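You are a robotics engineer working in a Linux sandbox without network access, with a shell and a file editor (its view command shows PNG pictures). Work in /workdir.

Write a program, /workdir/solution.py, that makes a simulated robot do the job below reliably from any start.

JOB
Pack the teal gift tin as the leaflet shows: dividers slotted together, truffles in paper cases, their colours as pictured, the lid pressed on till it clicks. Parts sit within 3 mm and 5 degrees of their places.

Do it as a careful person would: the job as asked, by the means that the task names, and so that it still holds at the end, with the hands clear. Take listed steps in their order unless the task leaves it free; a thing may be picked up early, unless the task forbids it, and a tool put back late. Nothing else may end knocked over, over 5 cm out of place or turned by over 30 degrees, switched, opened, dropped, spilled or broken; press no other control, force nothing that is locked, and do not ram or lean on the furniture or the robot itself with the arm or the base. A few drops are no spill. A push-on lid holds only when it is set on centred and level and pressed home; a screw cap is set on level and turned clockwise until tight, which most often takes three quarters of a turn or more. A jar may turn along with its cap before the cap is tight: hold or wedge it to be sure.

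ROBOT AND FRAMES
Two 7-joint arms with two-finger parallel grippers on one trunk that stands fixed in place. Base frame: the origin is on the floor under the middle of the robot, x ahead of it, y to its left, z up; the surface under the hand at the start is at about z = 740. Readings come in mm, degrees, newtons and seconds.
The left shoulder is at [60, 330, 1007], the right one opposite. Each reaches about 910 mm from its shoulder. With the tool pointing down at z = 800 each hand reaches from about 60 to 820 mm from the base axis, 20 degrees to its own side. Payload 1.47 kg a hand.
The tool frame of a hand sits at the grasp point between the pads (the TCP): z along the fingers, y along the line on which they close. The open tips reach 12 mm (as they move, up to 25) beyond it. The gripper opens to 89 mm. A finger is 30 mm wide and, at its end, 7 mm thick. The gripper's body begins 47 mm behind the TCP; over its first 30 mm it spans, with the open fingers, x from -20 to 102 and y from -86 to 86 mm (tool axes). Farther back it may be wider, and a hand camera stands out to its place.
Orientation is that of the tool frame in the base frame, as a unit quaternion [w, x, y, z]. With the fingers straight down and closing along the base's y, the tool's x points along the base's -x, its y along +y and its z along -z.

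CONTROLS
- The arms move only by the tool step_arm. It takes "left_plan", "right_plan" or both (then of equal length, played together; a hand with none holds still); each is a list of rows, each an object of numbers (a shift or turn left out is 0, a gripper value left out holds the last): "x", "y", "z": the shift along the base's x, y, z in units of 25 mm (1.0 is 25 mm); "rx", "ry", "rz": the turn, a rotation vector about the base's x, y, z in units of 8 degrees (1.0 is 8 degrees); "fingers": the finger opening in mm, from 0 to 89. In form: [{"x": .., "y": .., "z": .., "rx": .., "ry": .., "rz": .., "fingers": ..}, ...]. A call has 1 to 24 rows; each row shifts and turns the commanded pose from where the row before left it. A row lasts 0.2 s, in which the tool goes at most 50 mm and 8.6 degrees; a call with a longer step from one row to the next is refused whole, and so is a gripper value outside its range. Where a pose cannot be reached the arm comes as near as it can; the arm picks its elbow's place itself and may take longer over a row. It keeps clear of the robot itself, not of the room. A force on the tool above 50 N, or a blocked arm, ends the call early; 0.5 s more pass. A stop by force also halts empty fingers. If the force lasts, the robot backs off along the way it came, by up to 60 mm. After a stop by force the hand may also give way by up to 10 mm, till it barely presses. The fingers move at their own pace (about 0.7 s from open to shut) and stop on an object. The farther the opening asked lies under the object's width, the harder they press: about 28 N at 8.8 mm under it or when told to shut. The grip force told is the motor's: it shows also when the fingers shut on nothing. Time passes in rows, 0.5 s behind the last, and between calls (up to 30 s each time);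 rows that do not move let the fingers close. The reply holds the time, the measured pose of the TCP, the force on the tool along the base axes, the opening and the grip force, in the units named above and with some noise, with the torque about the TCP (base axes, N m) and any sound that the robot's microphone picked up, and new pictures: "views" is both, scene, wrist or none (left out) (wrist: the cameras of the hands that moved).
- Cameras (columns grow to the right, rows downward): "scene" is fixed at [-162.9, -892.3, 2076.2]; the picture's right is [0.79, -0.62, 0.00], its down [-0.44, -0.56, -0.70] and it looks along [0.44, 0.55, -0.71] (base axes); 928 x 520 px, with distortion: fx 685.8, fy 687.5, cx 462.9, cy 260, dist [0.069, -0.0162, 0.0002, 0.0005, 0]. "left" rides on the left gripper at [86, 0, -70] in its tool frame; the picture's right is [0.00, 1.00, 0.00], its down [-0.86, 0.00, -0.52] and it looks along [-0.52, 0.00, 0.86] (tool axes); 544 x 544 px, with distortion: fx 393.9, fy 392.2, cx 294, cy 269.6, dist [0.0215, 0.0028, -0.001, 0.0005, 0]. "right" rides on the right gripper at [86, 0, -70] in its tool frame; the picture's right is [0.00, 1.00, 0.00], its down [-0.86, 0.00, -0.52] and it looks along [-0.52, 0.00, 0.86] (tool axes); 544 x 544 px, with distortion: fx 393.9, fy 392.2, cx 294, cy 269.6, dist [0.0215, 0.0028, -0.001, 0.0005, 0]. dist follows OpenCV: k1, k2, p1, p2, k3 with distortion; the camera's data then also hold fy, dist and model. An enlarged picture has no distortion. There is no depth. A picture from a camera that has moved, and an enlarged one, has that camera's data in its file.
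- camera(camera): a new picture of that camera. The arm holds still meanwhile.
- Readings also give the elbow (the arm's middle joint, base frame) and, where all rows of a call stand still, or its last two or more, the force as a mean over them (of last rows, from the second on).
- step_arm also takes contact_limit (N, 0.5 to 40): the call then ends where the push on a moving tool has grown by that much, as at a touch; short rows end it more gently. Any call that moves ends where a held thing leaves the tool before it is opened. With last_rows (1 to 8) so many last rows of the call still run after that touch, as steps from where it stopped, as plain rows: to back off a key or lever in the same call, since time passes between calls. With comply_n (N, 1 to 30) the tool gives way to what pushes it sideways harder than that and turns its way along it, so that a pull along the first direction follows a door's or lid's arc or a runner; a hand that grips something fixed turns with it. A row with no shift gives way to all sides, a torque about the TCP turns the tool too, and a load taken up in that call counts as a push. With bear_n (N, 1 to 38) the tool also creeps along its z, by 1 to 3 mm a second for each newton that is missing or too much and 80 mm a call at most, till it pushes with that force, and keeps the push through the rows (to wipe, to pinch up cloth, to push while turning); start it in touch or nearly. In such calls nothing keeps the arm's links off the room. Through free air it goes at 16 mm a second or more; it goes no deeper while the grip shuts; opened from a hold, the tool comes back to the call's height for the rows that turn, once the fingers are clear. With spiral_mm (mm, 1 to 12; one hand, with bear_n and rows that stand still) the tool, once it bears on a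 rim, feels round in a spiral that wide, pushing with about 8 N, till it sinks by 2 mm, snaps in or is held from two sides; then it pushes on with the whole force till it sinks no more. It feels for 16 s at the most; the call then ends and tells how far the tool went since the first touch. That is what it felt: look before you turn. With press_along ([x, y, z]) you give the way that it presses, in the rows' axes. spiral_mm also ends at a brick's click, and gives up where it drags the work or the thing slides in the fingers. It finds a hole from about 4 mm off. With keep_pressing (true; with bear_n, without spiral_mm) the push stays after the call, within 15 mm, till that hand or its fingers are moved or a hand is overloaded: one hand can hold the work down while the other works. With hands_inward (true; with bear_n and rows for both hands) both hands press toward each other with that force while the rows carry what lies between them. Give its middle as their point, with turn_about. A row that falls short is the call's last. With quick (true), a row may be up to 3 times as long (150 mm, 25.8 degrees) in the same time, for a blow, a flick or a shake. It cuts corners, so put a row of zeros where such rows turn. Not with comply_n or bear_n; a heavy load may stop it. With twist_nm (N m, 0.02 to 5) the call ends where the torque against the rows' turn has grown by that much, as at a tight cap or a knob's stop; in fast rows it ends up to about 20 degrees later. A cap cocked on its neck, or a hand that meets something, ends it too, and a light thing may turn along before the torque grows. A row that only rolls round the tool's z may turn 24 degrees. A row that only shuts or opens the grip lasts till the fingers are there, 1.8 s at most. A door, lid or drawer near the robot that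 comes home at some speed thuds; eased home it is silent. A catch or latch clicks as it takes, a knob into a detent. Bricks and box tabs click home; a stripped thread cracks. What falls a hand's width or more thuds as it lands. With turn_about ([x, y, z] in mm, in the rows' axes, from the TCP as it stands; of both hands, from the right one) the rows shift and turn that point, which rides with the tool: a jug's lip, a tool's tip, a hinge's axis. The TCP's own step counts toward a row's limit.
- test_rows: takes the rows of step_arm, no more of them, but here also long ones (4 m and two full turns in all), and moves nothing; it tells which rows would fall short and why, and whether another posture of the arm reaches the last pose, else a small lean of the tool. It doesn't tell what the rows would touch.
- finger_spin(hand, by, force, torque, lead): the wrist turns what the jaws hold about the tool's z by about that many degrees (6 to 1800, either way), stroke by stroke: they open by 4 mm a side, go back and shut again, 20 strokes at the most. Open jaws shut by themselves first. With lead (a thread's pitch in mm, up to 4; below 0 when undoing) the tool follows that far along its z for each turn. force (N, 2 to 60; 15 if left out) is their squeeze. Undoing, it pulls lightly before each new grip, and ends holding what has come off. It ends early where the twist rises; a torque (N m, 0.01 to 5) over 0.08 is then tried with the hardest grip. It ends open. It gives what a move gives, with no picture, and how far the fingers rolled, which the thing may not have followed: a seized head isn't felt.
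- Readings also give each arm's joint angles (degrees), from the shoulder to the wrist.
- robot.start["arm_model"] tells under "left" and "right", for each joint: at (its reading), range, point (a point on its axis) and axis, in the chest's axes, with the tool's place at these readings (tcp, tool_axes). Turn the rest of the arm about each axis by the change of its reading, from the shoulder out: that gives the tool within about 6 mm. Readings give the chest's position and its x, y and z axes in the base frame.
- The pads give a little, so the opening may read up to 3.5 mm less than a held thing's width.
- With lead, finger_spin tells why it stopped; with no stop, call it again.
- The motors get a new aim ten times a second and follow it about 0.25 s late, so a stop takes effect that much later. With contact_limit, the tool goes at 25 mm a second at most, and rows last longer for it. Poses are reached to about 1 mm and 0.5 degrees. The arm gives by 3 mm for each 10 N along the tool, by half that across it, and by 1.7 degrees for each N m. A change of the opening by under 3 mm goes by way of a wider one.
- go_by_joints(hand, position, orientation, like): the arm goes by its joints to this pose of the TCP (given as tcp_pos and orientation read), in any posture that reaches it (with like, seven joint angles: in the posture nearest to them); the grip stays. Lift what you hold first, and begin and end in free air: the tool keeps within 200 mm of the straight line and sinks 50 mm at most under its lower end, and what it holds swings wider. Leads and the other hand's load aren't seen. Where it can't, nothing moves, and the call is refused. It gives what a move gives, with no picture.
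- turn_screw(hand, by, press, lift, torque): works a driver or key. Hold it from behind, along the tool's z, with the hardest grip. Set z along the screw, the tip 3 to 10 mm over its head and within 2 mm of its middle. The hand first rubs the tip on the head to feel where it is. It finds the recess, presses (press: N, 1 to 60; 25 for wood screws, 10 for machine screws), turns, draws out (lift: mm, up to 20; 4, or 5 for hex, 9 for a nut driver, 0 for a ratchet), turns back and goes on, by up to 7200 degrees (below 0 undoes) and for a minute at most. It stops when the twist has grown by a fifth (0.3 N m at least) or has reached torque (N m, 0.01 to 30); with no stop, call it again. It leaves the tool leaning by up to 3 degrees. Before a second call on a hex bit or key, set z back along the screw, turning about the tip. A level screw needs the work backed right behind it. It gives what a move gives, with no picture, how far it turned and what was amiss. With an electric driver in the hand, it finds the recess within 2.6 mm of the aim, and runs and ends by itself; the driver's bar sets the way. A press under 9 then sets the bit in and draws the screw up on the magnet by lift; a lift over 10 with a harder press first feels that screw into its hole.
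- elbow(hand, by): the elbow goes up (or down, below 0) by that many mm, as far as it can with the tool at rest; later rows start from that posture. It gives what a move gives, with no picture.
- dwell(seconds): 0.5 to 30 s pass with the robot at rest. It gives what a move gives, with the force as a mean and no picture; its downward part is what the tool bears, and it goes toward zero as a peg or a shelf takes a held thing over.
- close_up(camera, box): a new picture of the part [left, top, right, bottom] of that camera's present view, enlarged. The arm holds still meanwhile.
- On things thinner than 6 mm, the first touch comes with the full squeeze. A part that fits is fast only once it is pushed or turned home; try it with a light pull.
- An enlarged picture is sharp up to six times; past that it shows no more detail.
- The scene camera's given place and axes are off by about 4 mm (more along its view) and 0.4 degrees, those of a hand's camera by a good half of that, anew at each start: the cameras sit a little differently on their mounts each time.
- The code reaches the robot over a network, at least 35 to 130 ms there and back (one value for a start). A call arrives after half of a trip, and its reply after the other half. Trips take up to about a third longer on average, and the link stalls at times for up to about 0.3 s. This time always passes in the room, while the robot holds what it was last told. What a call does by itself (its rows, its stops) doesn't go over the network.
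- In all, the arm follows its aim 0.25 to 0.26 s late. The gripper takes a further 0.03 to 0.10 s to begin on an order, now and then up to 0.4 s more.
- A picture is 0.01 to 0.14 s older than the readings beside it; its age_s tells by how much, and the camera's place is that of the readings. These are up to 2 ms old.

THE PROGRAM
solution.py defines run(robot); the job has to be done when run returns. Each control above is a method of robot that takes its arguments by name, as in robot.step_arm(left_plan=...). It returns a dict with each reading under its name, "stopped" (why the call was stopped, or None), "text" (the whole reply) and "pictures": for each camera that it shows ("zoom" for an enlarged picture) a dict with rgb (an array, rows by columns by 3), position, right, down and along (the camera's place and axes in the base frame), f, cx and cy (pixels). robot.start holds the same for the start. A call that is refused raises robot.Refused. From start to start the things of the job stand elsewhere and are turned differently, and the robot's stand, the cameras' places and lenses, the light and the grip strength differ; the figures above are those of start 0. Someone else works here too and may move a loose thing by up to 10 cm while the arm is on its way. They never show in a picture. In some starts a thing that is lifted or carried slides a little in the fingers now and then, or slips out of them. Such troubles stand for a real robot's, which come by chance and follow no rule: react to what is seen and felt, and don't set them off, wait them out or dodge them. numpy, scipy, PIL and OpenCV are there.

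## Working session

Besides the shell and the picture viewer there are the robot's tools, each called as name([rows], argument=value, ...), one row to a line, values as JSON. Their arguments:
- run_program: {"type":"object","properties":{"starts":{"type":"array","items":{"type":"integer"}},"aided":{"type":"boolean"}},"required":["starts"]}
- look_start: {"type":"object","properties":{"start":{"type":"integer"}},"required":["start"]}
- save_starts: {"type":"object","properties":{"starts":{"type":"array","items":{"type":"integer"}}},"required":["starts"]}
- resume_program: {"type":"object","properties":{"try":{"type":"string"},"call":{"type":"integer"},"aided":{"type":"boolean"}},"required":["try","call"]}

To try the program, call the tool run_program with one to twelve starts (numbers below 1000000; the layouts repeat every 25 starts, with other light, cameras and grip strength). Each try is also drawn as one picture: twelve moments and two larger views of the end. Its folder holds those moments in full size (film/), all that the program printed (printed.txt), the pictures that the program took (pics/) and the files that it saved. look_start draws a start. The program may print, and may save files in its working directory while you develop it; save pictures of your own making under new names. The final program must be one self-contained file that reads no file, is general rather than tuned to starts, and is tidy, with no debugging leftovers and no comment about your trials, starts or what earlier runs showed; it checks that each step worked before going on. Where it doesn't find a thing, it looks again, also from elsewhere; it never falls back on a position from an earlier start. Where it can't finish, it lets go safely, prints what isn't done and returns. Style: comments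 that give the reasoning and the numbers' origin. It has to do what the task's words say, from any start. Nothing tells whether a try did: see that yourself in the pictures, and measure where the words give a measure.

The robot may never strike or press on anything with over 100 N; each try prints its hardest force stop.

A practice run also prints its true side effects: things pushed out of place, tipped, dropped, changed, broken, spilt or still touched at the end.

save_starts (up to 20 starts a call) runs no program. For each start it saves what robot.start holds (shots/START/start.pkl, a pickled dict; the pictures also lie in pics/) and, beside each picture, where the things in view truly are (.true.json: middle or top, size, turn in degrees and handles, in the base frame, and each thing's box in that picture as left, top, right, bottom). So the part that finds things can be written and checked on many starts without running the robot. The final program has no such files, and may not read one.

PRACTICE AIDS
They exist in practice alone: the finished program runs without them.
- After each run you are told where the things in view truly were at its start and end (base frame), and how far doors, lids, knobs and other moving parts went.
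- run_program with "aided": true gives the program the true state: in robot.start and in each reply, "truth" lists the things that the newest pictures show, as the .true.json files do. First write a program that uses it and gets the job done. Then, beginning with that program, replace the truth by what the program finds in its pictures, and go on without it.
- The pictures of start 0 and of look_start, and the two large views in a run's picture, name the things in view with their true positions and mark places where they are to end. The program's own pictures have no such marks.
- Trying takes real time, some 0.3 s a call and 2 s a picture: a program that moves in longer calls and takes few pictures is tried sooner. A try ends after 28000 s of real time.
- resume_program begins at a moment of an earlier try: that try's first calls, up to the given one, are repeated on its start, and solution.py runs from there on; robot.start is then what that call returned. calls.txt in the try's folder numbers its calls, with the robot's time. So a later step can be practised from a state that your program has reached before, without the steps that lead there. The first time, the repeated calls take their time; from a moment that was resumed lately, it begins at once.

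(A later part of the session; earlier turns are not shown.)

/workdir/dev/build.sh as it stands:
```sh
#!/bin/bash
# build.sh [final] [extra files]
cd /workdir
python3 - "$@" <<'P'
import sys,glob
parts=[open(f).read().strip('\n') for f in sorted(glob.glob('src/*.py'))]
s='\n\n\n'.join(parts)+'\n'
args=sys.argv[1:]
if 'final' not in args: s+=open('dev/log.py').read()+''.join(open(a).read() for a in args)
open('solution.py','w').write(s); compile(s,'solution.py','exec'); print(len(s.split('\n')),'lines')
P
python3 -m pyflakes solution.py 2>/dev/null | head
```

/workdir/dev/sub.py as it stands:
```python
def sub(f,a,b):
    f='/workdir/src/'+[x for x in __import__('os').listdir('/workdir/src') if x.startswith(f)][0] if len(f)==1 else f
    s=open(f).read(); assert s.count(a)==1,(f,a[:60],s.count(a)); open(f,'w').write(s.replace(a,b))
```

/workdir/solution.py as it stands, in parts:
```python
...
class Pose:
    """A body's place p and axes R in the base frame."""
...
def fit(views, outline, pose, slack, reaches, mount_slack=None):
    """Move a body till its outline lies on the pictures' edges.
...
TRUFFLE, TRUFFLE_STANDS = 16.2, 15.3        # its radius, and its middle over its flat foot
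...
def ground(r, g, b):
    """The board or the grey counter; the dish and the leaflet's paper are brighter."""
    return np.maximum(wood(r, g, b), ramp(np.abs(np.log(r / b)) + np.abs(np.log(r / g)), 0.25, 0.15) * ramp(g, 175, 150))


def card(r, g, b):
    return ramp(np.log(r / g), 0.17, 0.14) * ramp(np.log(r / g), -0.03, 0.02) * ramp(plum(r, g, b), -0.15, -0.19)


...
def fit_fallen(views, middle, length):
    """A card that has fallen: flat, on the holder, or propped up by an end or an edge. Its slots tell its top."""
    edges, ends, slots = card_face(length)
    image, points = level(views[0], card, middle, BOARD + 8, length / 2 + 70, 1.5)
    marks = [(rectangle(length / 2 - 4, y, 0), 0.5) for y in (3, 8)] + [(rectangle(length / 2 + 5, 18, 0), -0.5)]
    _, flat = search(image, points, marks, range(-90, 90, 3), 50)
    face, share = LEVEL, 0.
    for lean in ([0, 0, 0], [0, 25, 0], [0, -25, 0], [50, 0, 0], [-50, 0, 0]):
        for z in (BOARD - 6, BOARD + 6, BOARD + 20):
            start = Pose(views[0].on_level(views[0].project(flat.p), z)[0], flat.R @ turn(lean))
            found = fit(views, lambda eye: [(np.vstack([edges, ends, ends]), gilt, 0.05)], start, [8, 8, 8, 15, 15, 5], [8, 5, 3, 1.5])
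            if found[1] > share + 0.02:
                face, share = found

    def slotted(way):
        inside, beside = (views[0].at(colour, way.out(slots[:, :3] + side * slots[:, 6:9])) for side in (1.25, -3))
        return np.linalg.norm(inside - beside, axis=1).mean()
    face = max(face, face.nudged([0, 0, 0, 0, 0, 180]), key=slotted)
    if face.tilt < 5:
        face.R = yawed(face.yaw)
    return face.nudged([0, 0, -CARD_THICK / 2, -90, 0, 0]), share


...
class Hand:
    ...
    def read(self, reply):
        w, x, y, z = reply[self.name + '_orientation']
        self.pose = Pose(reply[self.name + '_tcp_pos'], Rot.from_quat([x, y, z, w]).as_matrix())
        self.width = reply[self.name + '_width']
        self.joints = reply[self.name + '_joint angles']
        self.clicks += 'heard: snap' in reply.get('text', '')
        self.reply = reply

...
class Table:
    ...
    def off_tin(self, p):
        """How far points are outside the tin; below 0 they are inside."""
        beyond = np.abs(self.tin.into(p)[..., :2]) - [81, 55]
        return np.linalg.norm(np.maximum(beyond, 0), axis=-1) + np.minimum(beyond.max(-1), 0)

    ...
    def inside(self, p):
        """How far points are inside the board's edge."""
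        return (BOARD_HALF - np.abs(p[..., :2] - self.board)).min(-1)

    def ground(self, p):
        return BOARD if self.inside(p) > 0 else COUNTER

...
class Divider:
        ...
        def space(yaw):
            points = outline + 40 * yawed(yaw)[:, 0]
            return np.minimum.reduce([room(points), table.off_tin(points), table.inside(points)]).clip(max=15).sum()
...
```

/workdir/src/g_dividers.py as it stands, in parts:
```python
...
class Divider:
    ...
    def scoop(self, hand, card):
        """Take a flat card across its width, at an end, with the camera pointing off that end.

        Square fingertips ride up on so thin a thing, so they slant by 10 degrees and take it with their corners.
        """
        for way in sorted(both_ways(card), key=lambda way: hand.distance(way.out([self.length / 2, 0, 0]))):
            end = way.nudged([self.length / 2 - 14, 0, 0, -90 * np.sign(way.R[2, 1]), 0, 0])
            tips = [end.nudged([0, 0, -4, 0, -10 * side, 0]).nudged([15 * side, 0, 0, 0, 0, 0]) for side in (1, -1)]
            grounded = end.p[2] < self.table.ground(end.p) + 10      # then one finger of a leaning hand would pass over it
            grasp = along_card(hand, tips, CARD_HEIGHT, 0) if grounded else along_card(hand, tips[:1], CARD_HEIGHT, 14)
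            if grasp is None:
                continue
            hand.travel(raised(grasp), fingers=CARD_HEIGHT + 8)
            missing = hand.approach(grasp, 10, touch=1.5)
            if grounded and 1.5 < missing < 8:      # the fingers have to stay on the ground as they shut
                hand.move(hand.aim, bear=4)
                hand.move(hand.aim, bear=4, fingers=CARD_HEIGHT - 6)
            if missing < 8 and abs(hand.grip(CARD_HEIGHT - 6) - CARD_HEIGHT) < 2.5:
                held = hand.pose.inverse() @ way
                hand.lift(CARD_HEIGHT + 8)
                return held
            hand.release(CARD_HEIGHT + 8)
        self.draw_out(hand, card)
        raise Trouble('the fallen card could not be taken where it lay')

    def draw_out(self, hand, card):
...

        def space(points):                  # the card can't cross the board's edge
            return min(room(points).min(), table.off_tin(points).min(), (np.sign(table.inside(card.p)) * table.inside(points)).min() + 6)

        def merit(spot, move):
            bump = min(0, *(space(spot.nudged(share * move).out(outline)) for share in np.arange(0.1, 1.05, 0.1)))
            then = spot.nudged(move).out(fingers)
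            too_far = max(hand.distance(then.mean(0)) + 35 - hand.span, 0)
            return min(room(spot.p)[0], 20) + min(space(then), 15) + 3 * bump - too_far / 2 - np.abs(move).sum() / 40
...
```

```bash
cd /workdir && cat > /tmp/e.py <<'E'
exec(open('dev/sub.py').read())
sub('g',"""        def space(points):                  # the card can't cross the board's edge
            return min(room(points).min(), table.off_tin(points).min(), (np.sign(table.inside(card.p)) * table.inside(points)).min() + 6)
""","""        def space(points):
            to_edge = np.sign(table.inside(card.p)) * table.inside(points) + 6      # it can't cross the board's edge
            return np.min([room(points), table.off_tin(points), to_edge])
""")
sub('g',"""            grounded = end.p[2] < self.table.ground(end.p) + 10      # then one finger of a leaning hand would pass over it
""","""            # On the ground the hand must not lean, or one finger would pass over the card.
            grounded = end.p[2] < self.table.ground(end.p) + 10
""")
sub('g',"""        def merit(spot, move):
""","""        def merit(spot, move):              # in mm: room for the fingers now and then, less overlaps on the way and overreach
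""")
E
python3 /tmp/e.py; dev/build.sh final; sed -n 1,30p solution.py; awk 'length>128{print FILENAME": "FNR": "length}' solution.py; grep -n -i -E "start [0-9]|\brun [0-9]|trial|debug|open\(|pickle|truth|earlier" solution.py; cat src/i_truffles.py src/j_lid.py
```

```text
1925 lines
"""Pack the gift tin: three dividers, six paper cases, six truffles and the lid.

The hand cameras find everything: first in a survey of the table, then close up by fitting a part's outline to the
picture's edges. Between any two actions the tin is inspected, and the first step that doesn't show as done is
worked on, so a part that has slipped, or has been moved by someone, is simply looked for again.
Lengths are in mm and angles in degrees, in the base frame unless told otherwise.
"""
import numpy as np
import cv2
from scipy import ndimage, optimize
from scipy.spatial.transform import Rotation as Rot

UP = np.array([0., 0., 1.])
NATURAL = np.diag([1., -1., -1.])


class Trouble(Exception):
    """A step can't be done."""


class Lost(Trouble):
    """A part is nowhere to be seen."""


def unit(v):
    v = np.array(v, float)
    return v / np.linalg.norm(v, axis=-1, keepdims=True)


def wrap(angle, period=360.):
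solution.py: 510: 135
solution.py: 621: 130
solution.py: 1140: 129
solution.py: 1184: 129
solution.py: 1704: 132
solution.py: 1732: 140
class Truffle:
    """A step: a truffle goes into a case. The fingers don't fit into the case, so it is let go just over it.

    The pads flick a truffle as they spring back, and it rolls; least so from the lightest grip on its very middle.
    """

    WIDTH, SQUEEZE = 31., 0.8               # the opening on a truffle, and how much less is asked: some 1.5 N
    PAST_MIDDLE = 0.7                       # so far the fingertips reach round it
    LET_GO = 35.                            # from 36 mm a finger would push the tin's end wall
    CAP = 14.                               # the opening that rests on its top and leaves the fingers room to move

    def __init__(self, table, name, case, kind):
        self.table, self.name, self.case, self.kind = table, name, case, kind
        self.limit, self.misses = 1.75, 0

    @property
    def seat(self):
        return self.case.seat + TRUFFLE_SEAT * UP

    @property
    def offsets(self):
        """How far the truffle and its case are off the middle of the cell."""
        return (np.array(self.case.filling[1:]) - self.seat) * [1, 1, 0]

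    def done(self, view):
        if self.case.filling and self.case.filling[0] == self.kind and np.linalg.norm(self.offsets, axis=1).max() < self.limit:
            self.limit = 2.7
            return True
        return False

    def work(self):
        self.table.truffles_begun = True
        if not self.case.filling:
            self.put(*self.take(*self.table.find(self.kind + ' truffle', self.leads, self.examine)))
        elif self.case.filling[0] == self.kind:
            self.nudge(self.table.station(self.table.busy))
        else:
            raise Trouble('a truffle of another colour has fallen into its case')

    def leads(self, view, near, half):
        """The leaflet behind the board shows truffles too."""
        return [(score, p) for score, p, kind in spot_truffles(view, np.r_[near[:2], DISH + TRUFFLE_STANDS], half)
                if kind == self.kind and not self.table.on_leaflet(p)]

    def locate(self, views, p, half):
        """With two pictures the height is found as well, for a truffle that has rolled off the dish."""
        finds = [find for find in spot_truffles(views[-1], p, half) if find[2] == self.kind]
        if finds:
            middle = min(finds, key=lambda find: np.linalg.norm(find[1] - p))[1]
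            truffle, share = fit(views, truffle_outline, Pose(middle, np.eye(3)), [5, 5, 8 * len(views[1:]), 0, 0, 0], [7, 4, 3, 3])
            return truffle.p if share > 0.4 else None

    def examine(self, p):
        table = self.table
        hand = table.station(table.right if table.right.distance(p) < 780 else table.left)
        views = [hand.look_down(p, 210, 60)]
        p = self.locate(views, p, 35)
        if p is None:
            return None
        p = views[0].on_level(views[0].project(p), table.ground(p) + TRUFFLE_STANDS)[0]
        grasp = self.grasp(hand, p, [other for _, other, _ in spot_truffles(views[0], p, 60) if np.linalg.norm(other - p) > 20])
        hand.travel(raised(grasp), fingers=46)
        views.append(hand.look(p, 55))
        p = self.locate(views, p, 12)
        if p is not None:
            ground = min((COUNTER, BOARD, DISH, BOARD + LID_TOP), key=lambda z: abs(z + TRUFFLE_STANDS - p[2]))
            if abs(ground + TRUFFLE_STANDS - p[2]) < 2.5:
                p[2] = ground + TRUFFLE_STANDS
            return hand, p, grasp.R

    def grasp(self, hand, p, others):
        """The way round in which the open fingers have room beside the tin and the other truffles."""
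        fingers = np.array([[x, y, 0] for x in (-16, 0, 16) for y in (-30, -23, 23, 30)])
        options = []
        for aside in range(-90, 90, 15):
            yaw = hand.chain.azimuth(p) + aside
            points = p + fingers @ yawed(yaw).T
            room = min([self.table.off_tin(points).min(), 4] + [np.linalg.norm(points - other, axis=1).min() - TRUFFLE for other in others])
            options.append((room - abs(wrap(aside - 60 * self.misses, 180)) / 45, yaw))
        return pitched(hand, p, self.WIDTH, [yaw for _, yaw in sorted(options, reverse=True)])

    def take(self, hand, p, R):
        """A first pinch tells the truffle's width between these facets, so that the second can be light."""
        grasp = at_tips(p + self.PAST_MIDDLE * R[:, 2], R, self.WIDTH)
        if hand.approach(grasp, 18) < 2.5:
            hand.settle(grasp.p)
            hand.grip(self.WIDTH - 2.5)
        width = hand.width
        if not -1.7 < width - self.WIDTH < 2.5:
            self.misses += 1
            hand.release(46)
            raise Trouble('the fingers missed the truffle')
        hand.grip(width + 4)
        hand.grip(width - self.SQUEEZE)
        held = hand.pose.into(p) * [1, 0, 1]
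        hand.lift(self.LET_GO)
        return hand, held

    def goal(self, hand, held, lean):
        """The fingers close along the tin and stay over the dividers, which a touch would swivel. They thicken 8 mm
        from their tips, so at an end wall they stop that much under the tin's rim."""
        yaws = hand.outward(self.seat, self.table.tin.yaw + np.array([90, -90]))
        R = turn(lean) @ tool(yaws[0])
        tips = TIN_RIM - 7 if abs(self.case.cell[0]) > 1 else TIN_FLOOR + CARD_HEIGHT + 1.5
        tips += BOARD + 16 * np.sin(np.radians(np.linalg.norm(lean)))
        pose = Pose(self.seat - R @ held, R)
        return pose.shifted((tips - pose.out([0, 0, tip_length(self.WIDTH)])[2]) * UP)

    def put(self, hand, held):
        lean = turn_of(swing_between(-UP, hand.aim.R[:, 2]))
        self.table.carry_round(hand, self.case.cell, self.goal(hand, held, lean).R)
        for _ in range(4):
            hand.travel(raised(self.goal(hand, held, lean)))
            steady, _ = self.table.follow_tin(hand)
            goal = self.goal(hand, held, lean)
            if steady and hand.approach(goal, 3 + max(BOARD + TIN_RIM - 7 - goal.out([0, 0, 25])[2], 3), touch=2) < 3:
                hand.settle(goal.p)
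                hand.release()
                return
        raise Trouble('the truffle will not go in')

    def nudge(self, hand):
        """Rest both fingertips on the truffle's top, so that it can't roll, and draw it along with its case."""
        self.limit = min(self.limit + 0.2, 2.4)
        start, way = self.offsets[0], -self.offsets.mean(0)
        R = tool(hand.outward(self.seat, heading(way) + np.array([90, -90]))[0])
        hand.travel(raised(at_tips(self.seat + start, R)), fingers=self.CAP)
        if self.table.follow_tin(hand)[0]:
            hand.approach(at_tips(self.seat + start + 14.3 * UP, R, self.CAP), 5, touch=1.5, beyond=2)
            hand.move(hand.aim, bear=2.5)
            hand.shift(way + 0.5 * unit(way), step=1, bear=2.5)
            hand.shift(15 * UP, step=5)
class Lid:
    """The last step: the lid is taken by its knob, set on level and pressed till it clicks."""

    name = 'the lid'
    PRESS = 28.                             # N; it clicks at about 18

    def __init__(self, table):
        self.table, self.lid, self.clicks, self.presses = table, None, None, 0

    @property
    def seat(self):
        return self.table.tin @ Pose(LID_SEAT * UP, np.eye(3))

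    def heard(self):
        return sum(hand.clicks for hand in self.table.hands)

    def covers(self, view):
        """Whether the lid is on the tin; it is not looked for there before it has been taken up."""
        self.lid = None
        if self.clicks is not None:
            lid, share = spot_lid(view, self.seat.p, self.seat.p[2], 20)
            self.lid = lid if share > 0.5 else None
        return self.lid is not None

    def centred(self):
        return np.linalg.norm(self.lid.p - self.seat.p) < 2.5 and abs(wrap(self.lid.yaw - self.seat.yaw, 180)) < 2

    def done(self, view):
        return self.covers(view) and self.centred() and self.heard() > self.clicks

    def work(self):
        if self.lid is not None and self.centred() and self.presses < 2:
            self.press(self.table.station(self.table.busy))
        elif self.lid is not None:
            self.put(*self.take(self.table.station(self.table.busy), self.lid))
        else:
            self.put(*self.take(*self.table.find('lid', lids, self.examine, keep=True)))

    def examine(self, p):
        hand = self.table.station(self.table.nearest(p)[0])
        lid, share = spot_lid(hand.look_down(p, 250, 135), p, BOARD, 30)
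        if share > 0.5:
            return hand, lid

    def take(self, hand, lid):
        grasp = pitched(hand, lid.out([0, 0, KNOB_TOP - 11]), 22, [hand.chain.azimuth(lid.p)])
        hand.travel(raised(grasp), fingers=40)
        if hand.approach(grasp, 16) < 3:
            hand.grip(0)
        if not 18 < hand.width < 25:
            hand.release(40)
            raise Trouble('the fingers missed the knob')
        held = hand.pose.inverse() @ lid
        self.clicks, self.presses = self.heard(), 0
        hand.lift(36)
        return hand, held

    def put(self, hand, held):
        for _ in range(5):
            def goal():
                return max((way @ held.inverse() for way in both_ways(self.seat)),
                           key=lambda pose: hand.chain.ease(pose.p, pose.R))
            hand.travel(goal().shifted(30 * UP))
            hand.check(hand.width > 18)
            steady, view = self.table.follow_tin(hand)
            lid, share = fit([view], lid_outline, hand.pose @ held, [3, 3, 3, 3, 3, 3], [5, 3, 1.5, 1.2])
            if share > 0.5:
                held = hand.pose.inverse() @ lid
            if steady:
                hand.move(goal().shifted(20 * UP))
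                missing = hand.approach(goal(), 14, touch=3)
                if missing < 4:
                    hand.shift(-14 * UP, step=2, touch=self.PRESS)
                    hand.release()
                    return
                hand.shift(15 * UP)
        raise Trouble('the lid will not go on')

    def press(self, hand):
        self.presses += 1
        knob = at_tips(self.seat.out([0, 0, KNOB_TOP]), tool(hand.chain.azimuth(self.seat.p)))
        hand.travel(raised(knob), fingers=0)
        if self.table.follow_tin(hand)[0]:
            hand.move(knob.shifted(-14 * UP), step=2, touch=self.PRESS + 4 * self.presses)
            hand.shift(15 * UP)
```

```bash
cd /workdir && for n in 510 621 1140 1184; do sed -n ${n}p solution.py; done; cat > /tmp/e.py <<'E'
exec(open('dev/sub.py').read())
sub('d',"""            found = fit(views, lambda eye: [(np.vstack([edges, ends, ends]), gilt, 0.05)], start, [8, 8, 8, 15, 15, 5], [8, 5, 3, 1.5])
""","""            found = fit(views, lambda eye: [(np.vstack([edges, ends, ends]), gilt, 0.05)], start,
                        [8, 8, 8, 15, 15, 5], [8, 5, 3, 1.5])
""")
sub('i',"""            truffle, share = fit(views, truffle_outline, Pose(middle, np.eye(3)), [5, 5, 8 * len(views[1:]), 0, 0, 0], [7, 4, 3, 3])
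""","""            slack = [5, 5, 8 * len(views[1:]), 0, 0, 0]
            truffle, share = fit(views, truffle_outline, Pose(middle, np.eye(3)), slack, [7, 4, 3, 3])
""")
sub('i',"""            room = min([self.table.off_tin(points).min(), 4] + [np.linalg.norm(points - other, axis=1).min() - TRUFFLE for other in others])
""","""            gaps = [np.linalg.norm(points - other, axis=1).min() - TRUFFLE for other in others]
            room = min(4, self.table.off_tin(points).min(), *gaps)
""")
E
python3 /tmp/e.py; dev/build.sh final; cp solution.py keep/final_v2.py; rm -rf keep/src_v2; cp -r src keep/src_v2; cat dev/check.py
```

```text
            found = fit(views, lambda eye: [(np.vstack([edges, ends, ends]), gilt, 0.05)], start, [8, 8, 8, 15, 15, 5], [8, 5, 3, 1.5])
        return kind, best_ring(view, {'dark': shade, 'coconut': light, 'pistachio': nutty}[kind], middle, TRUFFLE - 0.3, 1.6), rim
        merit = (np.minimum(space, 60) + 2 * np.minimum(self.inside(points), 30) - np.maximum(hand.distance(points) - 540, 0) / 4
        ease, hand, hold = max(((min(hand.chain.ease(pose.p, pose.R) for pose in (raised(self.tin @ hold), raised(goal @ hold))),
1928 lines
# lines: start tinx tiny yaw | lx ly lyaw sx sy syaw sx sy syaw | 12 x,y pairs (case, truffle alternating as in the reply; truffles da co pi pi co da)
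import sys,numpy as np
for l in sys.stdin:
    if not l.strip(): continue
    a=[list(map(float,p.split())) for p in l.split('|')]
    n,x,y,yaw=a[0]; D=np.array(a[1]).reshape(3,3); P=np.array(a[2]).reshape(12,2)
    def loc(p,yaw):
        c,s=np.cos(np.radians(yaw)),np.sin(np.radians(yaw)); return (p-[x,y])@np.array([[c,-s],[s,c]])
    Q=loc(P,yaw); cell=np.c_[np.round(Q[:,0]/52.2)*52.2,np.sign(Q[:,1])*26.2]; off=np.linalg.norm(Q-cell,axis=1)
    d=loc(D[:,:2],yaw); doff=np.linalg.norm(d-np.c_[np.round(d[:,0]/26)*26,[0,0,0]],axis=1); sk=(D[:,2]-yaw+45)%90-45
    kinds=['da','co','pi','pi','co','da']; want=lambda c:'co' if abs(c[0])<1 else 'da' if c[0]*c[1]>0 else 'pi'
    ok=all(want(c)==k for c,k in zip(cell[1::2],kinds)) and len({tuple(c+0.) for c in cell[::2]})==6==len({tuple(c+0.) for c in cell[1::2]})
    print(int(n),'dividers %.1f mm %.0f deg; cases %.1f; truffles %.1f; pattern %s'%(doff.max(),abs(sk).max(),off[::2].max(),off[1::2].max(),ok))
```

run_program(starts=[112,113,114,115,116,117,118,119,120,121,122,123])

```text
start 112: the program ran to its end; ended at 136 s after 79 calls; force stops 0; side effects: none; picture: runs/058_start112/film.png
truly, at the start (base frame, mm): gift tin middle [480.0, 116.0, 775.0], turned 175.0 degrees; long divider middle [745.0, 275.0, 771.0], turned -90.0 degrees; short divider middle [673.0, 275.0, 771.0], turned -90.0 degrees; short divider middle [709.0, 275.0, 771.0], turned -90.0 degrees; paper case middle [600.0, 373.0, 763.0], turned 174.0 degrees; dark truffle middle [664.0, -117.0, 774.0], turned -90.0 degrees; paper case middle [518.0, -14.0, 763.0], turned -72.0 degrees; coconut truffle middle [604.0, -117.0, 774.0], turned -40.0 degrees; paper case middle [592.0, 220.0, 763.0], turned -145.0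 degrees; pistachio truffle middle [664.0, -233.0, 774.0], turned 10.0 degrees; paper case middle [809.0, 356.0, 756.0], turned -131.0 degrees; pistachio truffle middle [604.0, -175.0, 774.0], turned 60.0 degrees; paper case middle [415.0, 324.0, 757.0], turned -101.0 degrees; coconut truffle middle [604.0, -233.0, 774.0], turned 110.0 degrees; paper case middle [454.0, 236.0, 763.0], turned 180.0 degrees; dark truffle middle [664.0, -175.0, 774.0], turned 160.0 degrees
truly, at the end (base frame, mm): gift tin middle [530.0, 316.0, 776.0], turned 125.0 degrees; long divider middle [745.0, 275.0, 771.0], turned -90.0 degrees; short divider middle [673.0, 275.0, 771.0], turned -90.0 degrees; short divider middle [709.0, 275.0, 771.0], turned -90.0 degrees; paper case middle [600.0, 373.0, 763.0], turned 174.0 degrees; dark truffle middle [664.0, -117.0, 774.0], turned -90.0 degrees; paper case middle [518.0, -14.0, 763.0], turned -72.0 degrees; coconut truffle middle [604.0, -117.0, 774.0], turned -40.0 degrees; paper case middle [592.0, 220.0, 763.0], turned -145.0 degrees; pistachio truffle middle [664.0, -233.0, 774.0], turned 10.0 degrees; paper case middle [809.0, 356.0, 756.0], turned -131.0 degrees; pistachio truffle middle [604.0, -175.0, 774.0], turned 60.0 degrees; paper case middle [415.0, 324.0, 757.0], turned -101.0 degrees; coconut truffle middle [604.0, -233.0, 774.0], turned 110.0 degrees; paper case middle [454.0, 236.0, 763.0], turned 180.0 degrees; dark truffle middle [664.0, -175.0, 774.0], turned 160.0 degrees
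Stopped: the right camera cannot be calibrated. Not done: the long divider, the first short divider, the second short divider, paper case 1, paper case 2, paper case 3, paper case 4, paper case 5, paper case 6, truffle 1 (pistachio), truffle 2 (coconut), truffle 3 (dark), truffle 4 (dark), truffle 5 (coconut), truffle 6 (pistachio), the lid

start 113: the program ran to its end; ended at 974 s after 619 calls; force stops 0; side effects: none; picture: runs/058_start113/film.png
truly, at the start (base frame, mm): gift tin middle [519.0, 53.0, 776.0], turned -2.0 degrees; long divider middle [745.0, 225.0, 771.0], turned -90.0 degrees; short divider middle [673.0, 225.0, 771.0], turned -90.0 degrees; short divider middle [709.0, 225.0, 771.0], turned -90.0 degrees; paper case middle [529.0, 160.0, 763.0], turned -90.0 degrees; dark truffle middle [664.0, -167.0, 774.0], turned -90.0 degrees; paper case middle [596.0, 365.0, 763.0], turned 42.0 degrees; coconut truffle middle [604.0, -167.0, 774.0], turned -40.0 degrees; paper case middle [436.0, 191.0, 763.0], turned -129.0 degrees; pistachio truffle middle [664.0, -283.0, 774.0], turned 10.0 degrees; paper case middle [690.0, 321.0, 763.0], turned 113.0 degrees; pistachio truffle middle [604.0, -225.0, 774.0], turned 60.0 degrees; paper case middle [547.0, 227.0, 763.0], turned 59.0 degrees; coconut truffle middle [604.0, -283.0, 774.0], turned 110.0 degrees; paper case middle [456.0, 356.0, 763.0], turned -78.0 degrees; dark truffle middle [664.0, -225.0, 774.0], turned 160.0 degrees
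truly, at the end (base frame, mm): gift tin middle [520.0, 54.0, 776.0], turned -1.0 degrees; long divider middle [521.0, 54.0, 773.0], turned -1.0 degrees; short divider middle [494.0, 55.0, 773.0], turned -91.0 degrees; short divider middle [546.0, 53.0, 773.0], turned -91.0 degrees; paper case middle [573.0, 79.0, 769.0], turned -89.0 degrees; dark truffle middle [574.0, 78.0, 777.0], turned -20.0 degrees; paper case middle [521.0, 81.0, 769.0], turned 39.0 degrees; coconut truffle middle [521.0, 80.0, 777.0], turned 32.0 degrees; paper case middle [520.0, 28.0, 769.0], turned -129.0 degrees; pistachio truffle middle [572.0, 26.0, 777.0], turned 91.0 degrees; paper case middle [469.0, 81.0, 769.0], turned 112.0 degrees; pistachio truffle middle [469.0, 80.0, 777.0], turned 135.0 degrees; paper case middle [467.0, 29.0, 769.0], turned 60.0 degrees; coconut truffle middle [520.0, 28.0, 777.0], turned -163.0 degrees; paper case middle [572.0, 26.0, 769.0], turned -75.0 degrees; dark truffle middle [468.0, 28.0, 777.0], turned -125.0 degrees
The tin is packed.

start 114: the program ran to its end; ended at 1062 s after 672 calls; force stops 0; side effects: none; picture: runs/058_start114/film.png
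truly, at the start (base frame, mm): gift tin middle [589.0, -40.0, 776.0], turned -90.0 degrees; long divider middle [795.0, 175.0, 771.0], turned -90.0 degrees; short divider middle [723.0, 175.0, 771.0], turned -90.0 degrees; short divider middle [759.0, 175.0, 771.0], turned -90.0 degrees; paper case middle [861.0, 263.0, 756.0], turned -133.0 degrees; dark truffle middle [714.0, -217.0, 774.0], turned -90.0 degrees; paper case middle [619.0, 239.0, 763.0], turned -5.0 degrees; coconut truffle middle [654.0, -217.0, 774.0], turned -40.0 degrees; paper case middle [490.0, -18.0, 763.0], turned -95.0 degrees; pistachio truffle middle [714.0, -333.0, 774.0], turned 10.0 degrees; paper case middle [531.0, -181.0, 763.0], turned -44.0 degrees; pistachio truffle middle [654.0, -275.0, 774.0], turned 60.0 degrees; paper case middle [594.0, 314.0, 763.0], turned -19.0 degrees; coconut truffle middle [654.0, -333.0, 774.0], turned 110.0 degrees; paper case middle [491.0, 116.0, 763.0], turned 131.0 degrees; dark truffle middle [714.0, -275.0, 774.0], turned 160.0 degrees
truly, at the end (base frame, mm): gift tin middle [589.0, -39.0, 776.0], turned -90.0 degrees; long divider middle [589.0, -40.0, 773.0], turned 90.0 degrees; short divider middle [590.0, -14.0, 773.0], turned -1.0 degrees; short divider middle [589.0, -66.0, 773.0], turned -1.0 degrees; paper case middle [562.0, -92.0, 769.0], turned -180.0 degrees; dark truffle middle [562.0, 13.0, 777.0], turned -102.0 degrees; paper case middle [615.0, -39.0, 769.0], turned -3.0 degrees; coconut truffle middle [615.0, -38.0, 777.0], turned -51.0 degrees; paper case middle [562.0, 12.0, 769.0], turned -97.0 degrees; pistachio truffle middle [615.0, 13.0, 777.0], turned 8.0 degrees; paper case middle [562.0, -40.0, 769.0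], turned 42.0 degrees; pistachio truffle middle [562.0, -92.0, 777.0], turned 54.0 degrees; paper case middle [615.0, 13.0, 769.0], turned -19.0 degrees; coconut truffle middle [561.0, -39.0, 777.0], turned 108.0 degrees; paper case middle [615.0, -92.0, 769.0], turned 132.0 degrees; dark truffle middle [615.0, -92.0, 777.0], turned 154.0 degrees
the long divider: the fingers are empty
The tin is packed.

start 115: the program ran to its end; ended at 992 s after 636 calls; force stops 0; side effects: none; picture: runs/058_start115/film.png
truly, at the start (base frame, mm): gift tin middle [555.0, 119.0, 776.0], turned -113.0 degrees; long divider middle [795.0, 325.0, 771.0], turned -90.0 degrees; short divider middle [723.0, 325.0, 771.0], turned -90.0 degrees; short divider middle [759.0, 325.0, 771.0], turned -90.0 degrees; paper case middle [578.0, 323.0, 763.0], turned -61.0 degrees; dark truffle middle [714.0, -67.0, 774.0], turned -90.0 degrees; paper case middle [534.0, 467.0, 763.0], turned 162.0 degrees; coconut truffle middle [654.0, -67.0, 774.0], turned -40.0 degrees; paper case middle [628.0, 485.0, 763.0], turned 71.0 degrees; pistachio truffle middle [714.0, -183.0, 774.0], turned 10.0 degrees; paper case middle [508.0, 257.0, 763.0], turned -45.0 degrees; pistachio truffle middle [654.0, -125.0, 774.0], turned 60.0 degrees; paper case middle [513.0, 395.0, 763.0], turned -28.0 degrees; coconut truffle middle [654.0, -183.0, 774.0], turned 110.0 degrees; paper case middle [623.0, 400.0, 763.0], turned -33.0 degrees; dark truffle middle [714.0, -125.0, 774.0], turned 160.0 degrees
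truly, at the end (base frame, mm): gift tin middle [565.0, 62.0, 776.0], turned -113.0 degrees; long divider middle [565.0, 62.0, 773.0], turned 67.0 degrees; short divider middle [555.0, 38.0, 773.0], turned -24.0 degrees; short divider middle [574.0, 85.0, 773.0], turned -23.0 degrees; paper case middle [541.0, 72.0, 769.0], turned -59.0 degrees; dark truffle middle [568.0, 4.0, 777.0], turned -131.0 degrees; paper case middle [561.0, 119.0, 769.0], turned 160.0 degrees; coconut truffle middle [588.0, 52.0, 777.0], turned -89.0 degrees; paper case middle [568.0, 3.0, 769.0], turned 72.0 degrees; pistachio truffle middle [609.0, 101.0, 777.0], turned -23.0 degrees; paper case middle [609.0, 100.0, 769.0], turned -49.0 degrees; pistachio truffle middle [520.0, 25.0, 777.0], turned 14.0 degrees; paper case middle [589.0, 53.0, 769.0], turned -23.0 degrees; coconut truffle middle [540.0, 72.0, 777.0], turned 74.0 degrees; paper case middle [521.0, 24.0, 769.0], turned -31.0 degrees; dark truffle middle [561.0, 119.0, 777.0], turned 134.0 degrees
The tin is packed.

start 116: the program ran to its end; ended at 1329 s after 820 calls; force stops 0; side effects: none; picture: runs/058_start116/film.png
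truly, at the start (base frame, mm): gift tin middle [505.0, 27.0, 776.0], turned -55.0 degrees; long divider middle [795.0, 325.0, 771.0], turned -90.0 degrees; short divider middle [723.0, 325.0, 771.0], turned -90.0 degrees; short divider middle [759.0, 325.0, 771.0], turned -90.0 degrees; paper case middle [488.0, 199.0, 763.0], turned 15.0 degrees; dark truffle middle [714.0, -67.0, 774.0], turned -90.0 degrees; paper case middle [706.0, 463.0, 763.0], turned 2.0 degrees; coconut truffle middle [654.0, -67.0, 774.0], turned -40.0 degrees; paper case middle [494.0, 295.0, 763.0], turned 154.0 degrees; pistachio truffle middle [714.0, -183.0, 774.0], turned 10.0 degrees; paper case middle [864.0, 389.0, 749.0], turned 167.0 degrees; pistachio truffle middle [654.0, -125.0, 774.0], turned 60.0 degrees; paper case middle [583.0, 482.0, 763.0], turned 174.0 degrees; coconut truffle middle [654.0, -183.0, 774.0], turned 110.0 degrees; paper case middle [515.0, 362.0, 763.0], turned -97.0 degrees; dark truffle middle [714.0, -125.0, 774.0], turned 160.0 degrees
truly, at the end (base frame, mm): gift tin middle [574.0, 51.0, 776.0], turned -55.0 degrees; long divider middle [574.0, 50.0, 773.0], turned -55.0 degrees; short divider middle [560.0, 72.0, 773.0], turned 34.0 degrees; short divider middle [589.0, 29.0, 773.0], turned 34.0 degrees; paper case middle [554.0, 36.0, 769.0], turned 17.0 degrees; dark truffle middle [523.0, 78.0, 777.0], turned -74.0 degrees; paper case middle [596.0, 65.0, 769.0], turned -91.0 degrees; coconut truffle middle [595.0, 65.0, 777.0], turned -32.0 degrees; paper case middle [523.0, 79.0, 769.0], turned 63.0 degrees; pistachio truffle middle [566.0, 108.0, 777.0], turned 45.0 degrees; paper case middle [582.0, -7.0, 769.0], turned 76.0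 degrees; pistachio truffle middle [583.0, -8.0, 777.0], turned 72.0 degrees; paper case middle [565.0, 109.0, 769.0], turned 89.0 degrees; coconut truffle middle [553.0, 35.0, 777.0], turned 142.0 degrees; paper case middle [626.0, 22.0, 769.0], turned 170.0 degrees; dark truffle middle [626.0, 22.0, 777.0], turned -170.0 degrees
The tin is packed.

start 117: the program ran to its end; ended at 1211 s after 783 calls; force stops 0; side effects: none; picture: runs/058_start117/film.png
truly, at the start (base frame, mm): gift tin middle [460.0, -18.0, 775.0], turned -174.0 degrees; long divider middle [745.0, 225.0, 771.0], turned -90.0 degrees; short divider middle [673.0, 225.0, 771.0], turned -90.0 degrees; short divider middle [709.0, 225.0, 771.0], turned -90.0 degrees; paper case middle [514.0, 122.0, 763.0], turned -106.0 degrees; dark truffle middle [664.0, -167.0, 774.0], turned -90.0 degrees; paper case middle [590.0, 89.0, 763.0], turned 120.0 degrees; coconut truffle middle [604.0, -167.0, 774.0], turned -40.0 degrees; paper case middle [446.0, 288.0, 763.0], turned 37.0 degrees; pistachio truffle middle [664.0, -283.0, 774.0], turned 10.0 degrees; paper case middle [487.0, 369.0, 763.0], turned -40.0 degrees; pistachio truffle middle [604.0, -225.0, 774.0], turned 60.0 degrees; paper case middle [691.0, 319.0, 763.0], turned -91.0 degrees; coconut truffle middle [604.0, -283.0, 774.0], turned 110.0 degrees; paper case middle [601.0, 370.0, 763.0], turned -19.0 degrees; dark truffle middle [664.0, -225.0, 774.0], turned 160.0 degrees
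truly, at the end (base frame, mm): gift tin middle [526.0, -19.0, 776.0], turned -173.0 degrees; long divider middle [525.0, -19.0, 773.0], turned 7.0 degrees; short divider middle [500.0, -22.0, 773.0], turned -85.0 degrees; short divider middle [551.0, -15.0, 773.0], turned -83.0 degrees; paper case middle [574.0, 13.0, 769.0], turned -104.0 degrees; dark truffle middle [575.0, 13.0, 777.0], turned -11.0 degrees; paper case middle [478.0, -51.0, 769.0], turned 26.0 degrees; coconut truffle middle [528.0, -45.0, 777.0], turned 40.0 degrees; paper case middle [522.0, 7.0, 769.0], turned 40.0 degrees; pistachio truffle middle [582.0, -39.0, 777.0], turned 100.0 degrees; paper case middle [528.0, -45.0, 769.0], turned -126.0 degrees; pistachio truffle middle [471.0, 0.0, 777.0], turned 145.0 degrees; paper case middle [471.0, 1.0, 769.0], turned 177.0 degrees; coconut truffle middle [523.0, 6.0, 777.0], turned -154.0 degrees; paper case middle [581.0, -38.0, 769.0], turned -19.0 degrees; dark truffle middle [478.0, -51.0, 777.0], turned -24.0 degrees
truffle 3 (dark): the fingers are empty
The tin is packed.

start 118: the program ran to its end; ended at 1095 s after 737 calls; force stops 0; side effects: none; picture: runs/058_start118/film.png
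truly, at the start (base frame, mm): gift tin middle [528.0, 141.0, 776.0], turned -101.0 degrees; long divider middle [741.0, 383.0, 771.0], turned -90.0 degrees; short divider middle [669.0, 383.0, 771.0], turned -90.0 degrees; short divider middle [705.0, 383.0, 771.0], turned -90.0 degrees; paper case middle [599.0, 426.0, 763.0], turned 17.0 degrees; dark truffle middle [661.0, -9.0, 774.0], turned -90.0 degrees; paper case middle [447.0, 495.0, 763.0], turned 47.0 degrees; coconut truffle middle [601.0, -10.0, 774.0], turned -40.0 degrees; paper case middle [512.0, 493.0, 763.0], turned 3.0 degrees; pistachio truffle middle [662.0, -125.0, 774.0], turned 10.0 degrees; paper case middle [655.0, 500.0, 763.0], turned 97.0 degrees; pistachio truffle middle [602.0, -68.0, 774.0], turned 60.0 degrees; paper case middle [613.0, 307.0, 763.0], turned -48.0 degrees; coconut truffle middle [602.0, -126.0, 774.0], turned 110.0 degrees; paper case middle [446.0, 383.0, 763.0], turned 137.0 degrees; dark truffle middle [662.0, -67.0, 774.0], turned 160.0 degrees
truly, at the end (base frame, mm): gift tin middle [513.0, 126.0, 776.0], turned -102.0 degrees; long divider middle [513.0, 125.0, 773.0], turned -102.0 degrees; short divider middle [508.0, 99.0, 773.0], turned -13.0 degrees; short divider middle [519.0, 151.0, 773.0], turned 168.0 degrees; paper case middle [528.0, 68.0, 769.0], turned 25.0 degrees; dark truffle middle [499.0, 181.0, 777.0], turned -128.0 degrees; paper case middle [549.0, 172.0, 769.0], turned 46.0 degrees; coconut truffle middle [488.0, 132.0, 777.0], turned -87.0 degrees; paper case middle [538.0, 120.0, 769.0], turned 1.0 degrees; pistachio truffle middle [478.0, 80.0, 777.0], turned -9.0 degrees; paper case middle [498.0, 182.0, 769.0], turned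 95.0 degrees; pistachio truffle middle [550.0, 171.0, 777.0], turned 25.0 degrees; paper case middle [488.0, 132.0, 769.0], turned -48.0 degrees; coconut truffle middle [539.0, 119.0, 777.0], turned 77.0 degrees; paper case middle [478.0, 81.0, 769.0], turned 131.0 degrees; dark truffle middle [528.0, 69.0, 777.0], turned 128.0 degrees
The tin is packed.

start 119: the program ran to its end; ended at 1142 s after 752 calls; force stops 0; side effects: none; picture: runs/058_start119/film.png
truly, at the start (base frame, mm): gift tin middle [539.0, 110.0, 776.0], turned -90.0 degrees; long divider middle [745.0, 325.0, 771.0], turned -90.0 degrees; short divider middle [673.0, 325.0, 771.0], turned -90.0 degrees; short divider middle [709.0, 325.0, 771.0], turned -90.0 degrees; paper case middle [594.0, 333.0, 763.0], turned -15.0 degrees; dark truffle middle [664.0, -67.0, 774.0], turned -90.0 degrees; paper case middle [436.0, 365.0, 763.0], turned -57.0 degrees; coconut truffle middle [604.0, -67.0, 774.0], turned -40.0 degrees; paper case middle [532.0, 478.0, 763.0], turned -136.0 degrees; pistachio truffle middle [664.0, -183.0, 774.0], turned 10.0 degrees; paper case middle [792.0, 354.0, 763.0], turned -89.0 degrees; pistachio truffle middle [604.0, -125.0, 774.0], turned 60.0 degrees; paper case middle [418.0, 284.0, 757.0], turned -99.0 degrees; coconut truffle middle [604.0, -183.0, 774.0], turned 110.0 degrees; paper case middle [552.0, 397.0, 763.0], turned 20.0 degrees; dark truffle middle [664.0, -125.0, 774.0], turned 160.0 degrees
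truly, at the end (base frame, mm): gift tin middle [539.0, 110.0, 776.0], turned -90.0 degrees; long divider middle [539.0, 109.0, 773.0], turned -90.0 degrees; short divider middle [539.0, 135.0, 773.0], turned -180.0 degrees; short divider middle [539.0, 83.0, 773.0], turned -1.0 degrees; paper case middle [565.0, 109.0, 769.0], turned -15.0 degrees; dark truffle middle [511.0, 163.0, 777.0], turned -111.0 degrees; paper case middle [512.0, 163.0, 769.0], turned -60.0 degrees; coconut truffle middle [565.0, 109.0, 777.0], turned -68.0 degrees; paper case middle [566.0, 57.0, 769.0], turned -141.0 degrees; pistachio truffle middle [565.0, 161.0, 777.0], turned -46.0 degrees; paper case middle [565.0, 161.0, 769.0], turned -106.0 degrees; pistachio truffle middle [513.0, 57.0, 777.0], turned 36.0 degrees; paper case middle [512.0, 109.0, 769.0], turned -137.0 degrees; coconut truffle middle [512.0, 109.0, 777.0], turned 95.0 degrees; paper case middle [513.0, 58.0, 769.0], turned 30.0 degrees; dark truffle middle [565.0, 57.0, 777.0], turned 154.0 degrees
paper case 5: the fingers are empty
the lid: the fingers are empty
the lid: the fingers are empty
paper case 2: no paper case is to be seen
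paper case 2: no paper case is to be seen
Stopped: paper case 2 did not work out. Not done: paper case 2, paper case 3, paper case 4, paper case 5, paper case 6, truffle 1 (pistachio), truffle 2 (coconut), truffle 3 (dark), truffle 4 (dark), truffle 5 (coconut), truffle 6 (pistachio), the lid

start 120: the program ran to its end; ended at 1208 s after 745 calls; force stops 0; side effects: none; picture: runs/058_start120/film.png
truly, at the start (base frame, mm): gift tin middle [513.0, 74.0, 776.0], turned 113.0 degrees; long divider middle [745.0, 275.0, 771.0], turned -90.0 degrees; short divider middle [673.0, 275.0, 771.0], turned -90.0 degrees; short divider middle [709.0, 275.0, 771.0], turned -90.0 degrees; paper case middle [613.0, 290.0, 763.0], turned -147.0 degrees; dark truffle middle [664.0, -117.0, 774.0], turned -90.0 degrees; paper case middle [495.0, 278.0, 763.0], turned 11.0 degrees; coconut truffle middle [604.0, -117.0, 774.0], turned -40.0 degrees; paper case middle [449.0, 359.0, 763.0], turned -18.0 degrees; pistachio truffle middle [664.0, -233.0, 774.0], turned 10.0 degrees; paper case middle [603.0, 218.0, 763.0], turned 76.0 degrees; pistachio truffle middle [604.0, -175.0, 774.0], turned 60.0 degrees; paper case middle [697.0, 363.0, 763.0], turned -91.0 degrees; coconut truffle middle [604.0, -233.0, 774.0], turned 110.0 degrees; paper case middle [627.0, 372.0, 763.0], turned 162.0 degrees; dark truffle middle [664.0, -175.0, 774.0], turned 160.0 degrees
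truly, at the end (base frame, mm): gift tin middle [512.0, 76.0, 776.0], turned 113.0 degrees; long divider middle [512.0, 77.0, 773.0], turned -67.0 degrees; short divider middle [502.0, 101.0, 773.0], turned 23.0 degrees; short divider middle [523.0, 52.0, 773.0], turned 23.0 degrees; paper case middle [537.0, 87.0, 769.0], turned 116.0 degrees; dark truffle middle [467.0, 115.0, 777.0], turned -83.0 degrees; paper case middle [558.0, 39.0, 769.0], turned -78.0 degrees; coconut truffle middle [537.0, 87.0, 777.0], turned -51.0 degrees; paper case middle [509.0, 19.0, 769.0], turned -105.0 degrees; pistachio truffle middle [516.0, 135.0, 777.0], turned 23.0 degrees; paper case middle [517.0, 135.0, 769.0], turned -16.0 degrees; pistachio truffle middle [508.0, 19.0, 777.0], turned 65.0 degrees; paper case middle [488.0, 66.0, 769.0], turned -178.0 degrees; coconut truffle middle [488.0, 67.0, 777.0], turned 125.0 degrees; paper case middle [467.0, 115.0, 769.0], turned 77.0 degrees; dark truffle middle [558.0, 39.0, 777.0], turned 166.0 degrees
the long divider: the fingers are empty
the first short divider: the fingers are empty
the second short divider: the fallen card could not be taken where it lay
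The tin is packed.

start 121: the program ran to its end; ended at 993 s after 629 calls; force stops 0; side effects: none; picture: runs/058_start121/film.png
truly, at the start (base frame, mm): gift tin middle [589.0, 60.0, 776.0], turned -90.0 degrees; long divider middle [795.0, 275.0, 771.0], turned -90.0 degrees; short divider middle [723.0, 275.0, 771.0], turned -90.0 degrees; short divider middle [759.0, 275.0, 771.0], turned -90.0 degrees; paper case middle [746.0, 408.0, 763.0], turned -34.0 degrees; dark truffle middle [714.0, -117.0, 774.0], turned -90.0 degrees; paper case middle [536.0, 325.0, 763.0], turned -16.0 degrees; coconut truffle middle [654.0, -117.0, 774.0], turned -40.0 degrees; paper case middle [469.0, 149.0, 757.0], turned -108.0 degrees; pistachio truffle middle [714.0, -233.0, 774.0], turned 10.0 degrees; paper case middle [500.0, 237.0, 763.0], turned 155.0 degrees; pistachio truffle middle [654.0, -175.0, 774.0], turned 60.0 degrees; paper case middle [508.0, 400.0, 763.0], turned 118.0 degrees; coconut truffle middle [654.0, -233.0, 774.0], turned 110.0 degrees; paper case middle [609.0, 301.0, 763.0], turned -129.0 degrees; dark truffle middle [714.0, -175.0, 774.0], turned 160.0 degrees
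truly, at the end (base frame, mm): gift tin middle [590.0, 59.0, 776.0], turned -90.0 degrees; long divider middle [590.0, 59.0, 773.0], turned -90.0 degrees; short divider middle [590.0, 33.0, 773.0], turned -1.0 degrees; short divider middle [590.0, 85.0, 773.0], turned 0.0 degrees; paper case middle [616.0, 59.0, 769.0], turned -36.0 degrees; dark truffle middle [563.0, 111.0, 777.0], turned -108.0 degrees; paper case middle [616.0, 7.0, 769.0], turned -14.0 degrees; coconut truffle middle [616.0, 58.0, 777.0], turned -62.0 degrees; paper case middle [563.0, 8.0, 769.0], turned 37.0 degrees; pistachio truffle middle [563.0, 8.0, 777.0], turned -3.0 degrees; paper case middle [563.0, 59.0, 769.0], turned 155.0 degrees; pistachio truffle middle [616.0, 111.0, 777.0], turned 43.0 degrees; paper case middle [564.0, 112.0, 769.0], turned 114.0 degrees; coconut truffle middle [563.0, 59.0, 777.0], turned 103.0 degrees; paper case middle [616.0, 111.0, 769.0], turned -130.0 degrees; dark truffle middle [617.0, 6.0, 777.0], turned 139.0 degrees
The tin is packed.

start 122: the program ran to its end; ended at 1117 s after 722 calls; force stops 0; side effects: none; picture: runs/058_start122/film.png
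truly, at the start (base frame, mm): gift tin middle [529.0, 101.0, 776.0], turned 49.0 degrees; long divider middle [795.0, 325.0, 771.0], turned -90.0 degrees; short divider middle [723.0, 325.0, 771.0], turned -90.0 degrees; short divider middle [759.0, 325.0, 771.0], turned -90.0 degrees; paper case middle [754.0, 237.0, 763.0], turned -176.0 degrees; dark truffle middle [714.0, -67.0, 774.0], turned -90.0 degrees; paper case middle [651.0, 272.0, 763.0], turned 11.0 degrees; coconut truffle middle [654.0, -67.0, 774.0], turned -40.0 degrees; paper case middle [563.0, 240.0, 763.0], turned -7.0 degrees; pistachio truffle middle [714.0, -183.0, 774.0], turned 10.0 degrees; paper case middle [646.0, 380.0, 763.0], turned -100.0 degrees; pistachio truffle middle [654.0, -125.0, 774.0], turned 60.0 degrees; paper case middle [488.0, 410.0, 763.0], turned 123.0 degrees; coconut truffle middle [654.0, -183.0, 774.0], turned 110.0 degrees; paper case middle [560.0, 455.0, 763.0], turned 87.0 degrees; dark truffle middle [714.0, -125.0, 774.0], turned 160.0 degrees
truly, at the end (base frame, mm): gift tin middle [580.0, 48.0, 776.0], turned 48.0 degrees; long divider middle [581.0, 48.0, 773.0], turned 48.0 degrees; short divider middle [563.0, 29.0, 773.0], turned -42.0 degrees; short divider middle [598.0, 68.0, 773.0], turned -42.0 degrees; paper case middle [526.0, 26.0, 769.0], turned 176.0 degrees; dark truffle middle [565.0, -7.0, 777.0], turned -151.0 degrees; paper case middle [596.0, 106.0, 769.0], turned 11.0 degrees; coconut truffle middle [561.0, 66.0, 777.0], turned -108.0 degrees; paper case middle [565.0, -9.0, 769.0], turned -6.0 degrees; pistachio truffle middle [634.0, 70.0, 777.0], turned -41.0 degrees; paper case middle [599.0, 30.0, 769.0], turned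 174.0 degrees; pistachio truffle middle [525.0, 28.0, 777.0], turned -7.0 degrees; paper case middle [634.0, 70.0, 769.0], turned 30.0 degrees; coconut truffle middle [599.0, 31.0, 777.0], turned 56.0 degrees; paper case middle [561.0, 66.0, 769.0], turned -5.0 degrees; dark truffle middle [596.0, 106.0, 777.0], turned 102.0 degrees
The tin is packed.

start 123: the program ran to its end; ended at 1104 s after 749 calls; force stops 0; side effects: none; picture: runs/058_start123/film.png
truly, at the start (base frame, mm): gift tin middle [539.0, 10.0, 776.0], turned -90.0 degrees; long divider middle [745.0, 225.0, 771.0], turned -90.0 degrees; short divider middle [673.0, 225.0, 771.0], turned -90.0 degrees; short divider middle [709.0, 225.0, 771.0], turned -90.0 degrees; paper case middle [436.0, 106.0, 763.0], turned 80.0 degrees; dark truffle middle [664.0, -167.0, 774.0], turned -90.0 degrees; paper case middle [442.0, 209.0, 763.0], turned 108.0 degrees; coconut truffle middle [604.0, -167.0, 774.0], turned -40.0 degrees; paper case middle [546.0, 366.0, 763.0], turned 135.0 degrees; pistachio truffle middle [664.0, -283.0, 774.0], turned 10.0 degrees; paper case middle [568.0, 252.0, 763.0], turned -37.0 degrees; pistachio truffle middle [604.0, -225.0, 774.0], turned 60.0 degrees; paper case middle [445.0, 321.0, 763.0], turned 121.0 degrees; coconut truffle middle [604.0, -283.0, 774.0], turned 110.0 degrees; paper case middle [654.0, 351.0, 763.0], turned -90.0 degrees; dark truffle middle [664.0, -225.0, 774.0], turned 160.0 degrees
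truly, at the end (base frame, mm): gift tin middle [541.0, 9.0, 776.0], turned -90.0 degrees; long divider middle [541.0, 9.0, 773.0], turned -90.0 degrees; short divider middle [541.0, 35.0, 773.0], turned 0.0 degrees; short divider middle [542.0, -17.0, 773.0], turned 0.0 degrees; paper case middle [568.0, -43.0, 769.0], turned 75.0 degrees; dark truffle middle [514.0, 62.0, 777.0], turned -110.0 degrees; paper case middle [568.0, 10.0, 769.0], turned 108.0 degrees; coconut truffle middle [515.0, 9.0, 777.0], turned -57.0 degrees; paper case middle [515.0, -43.0, 769.0], turned 138.0 degrees; pistachio truffle middle [568.0, 61.0, 777.0], turned -35.0 degrees; paper case middle [516.0, 9.0, 769.0], turned -36.0 degrees; pistachio truffle middle [515.0, -43.0, 777.0], turned 48.0 degrees; paper case middle [514.0, 62.0, 769.0], turned 116.0 degrees; coconut truffle middle [567.0, 9.0, 777.0], turned 107.0 degrees; paper case middle [568.0, 62.0, 769.0], turned -89.0 degrees; dark truffle middle [568.0, -44.0, 777.0], turned 166.0 degrees
paper case 2: the fingers are empty
The tin is packed.
```

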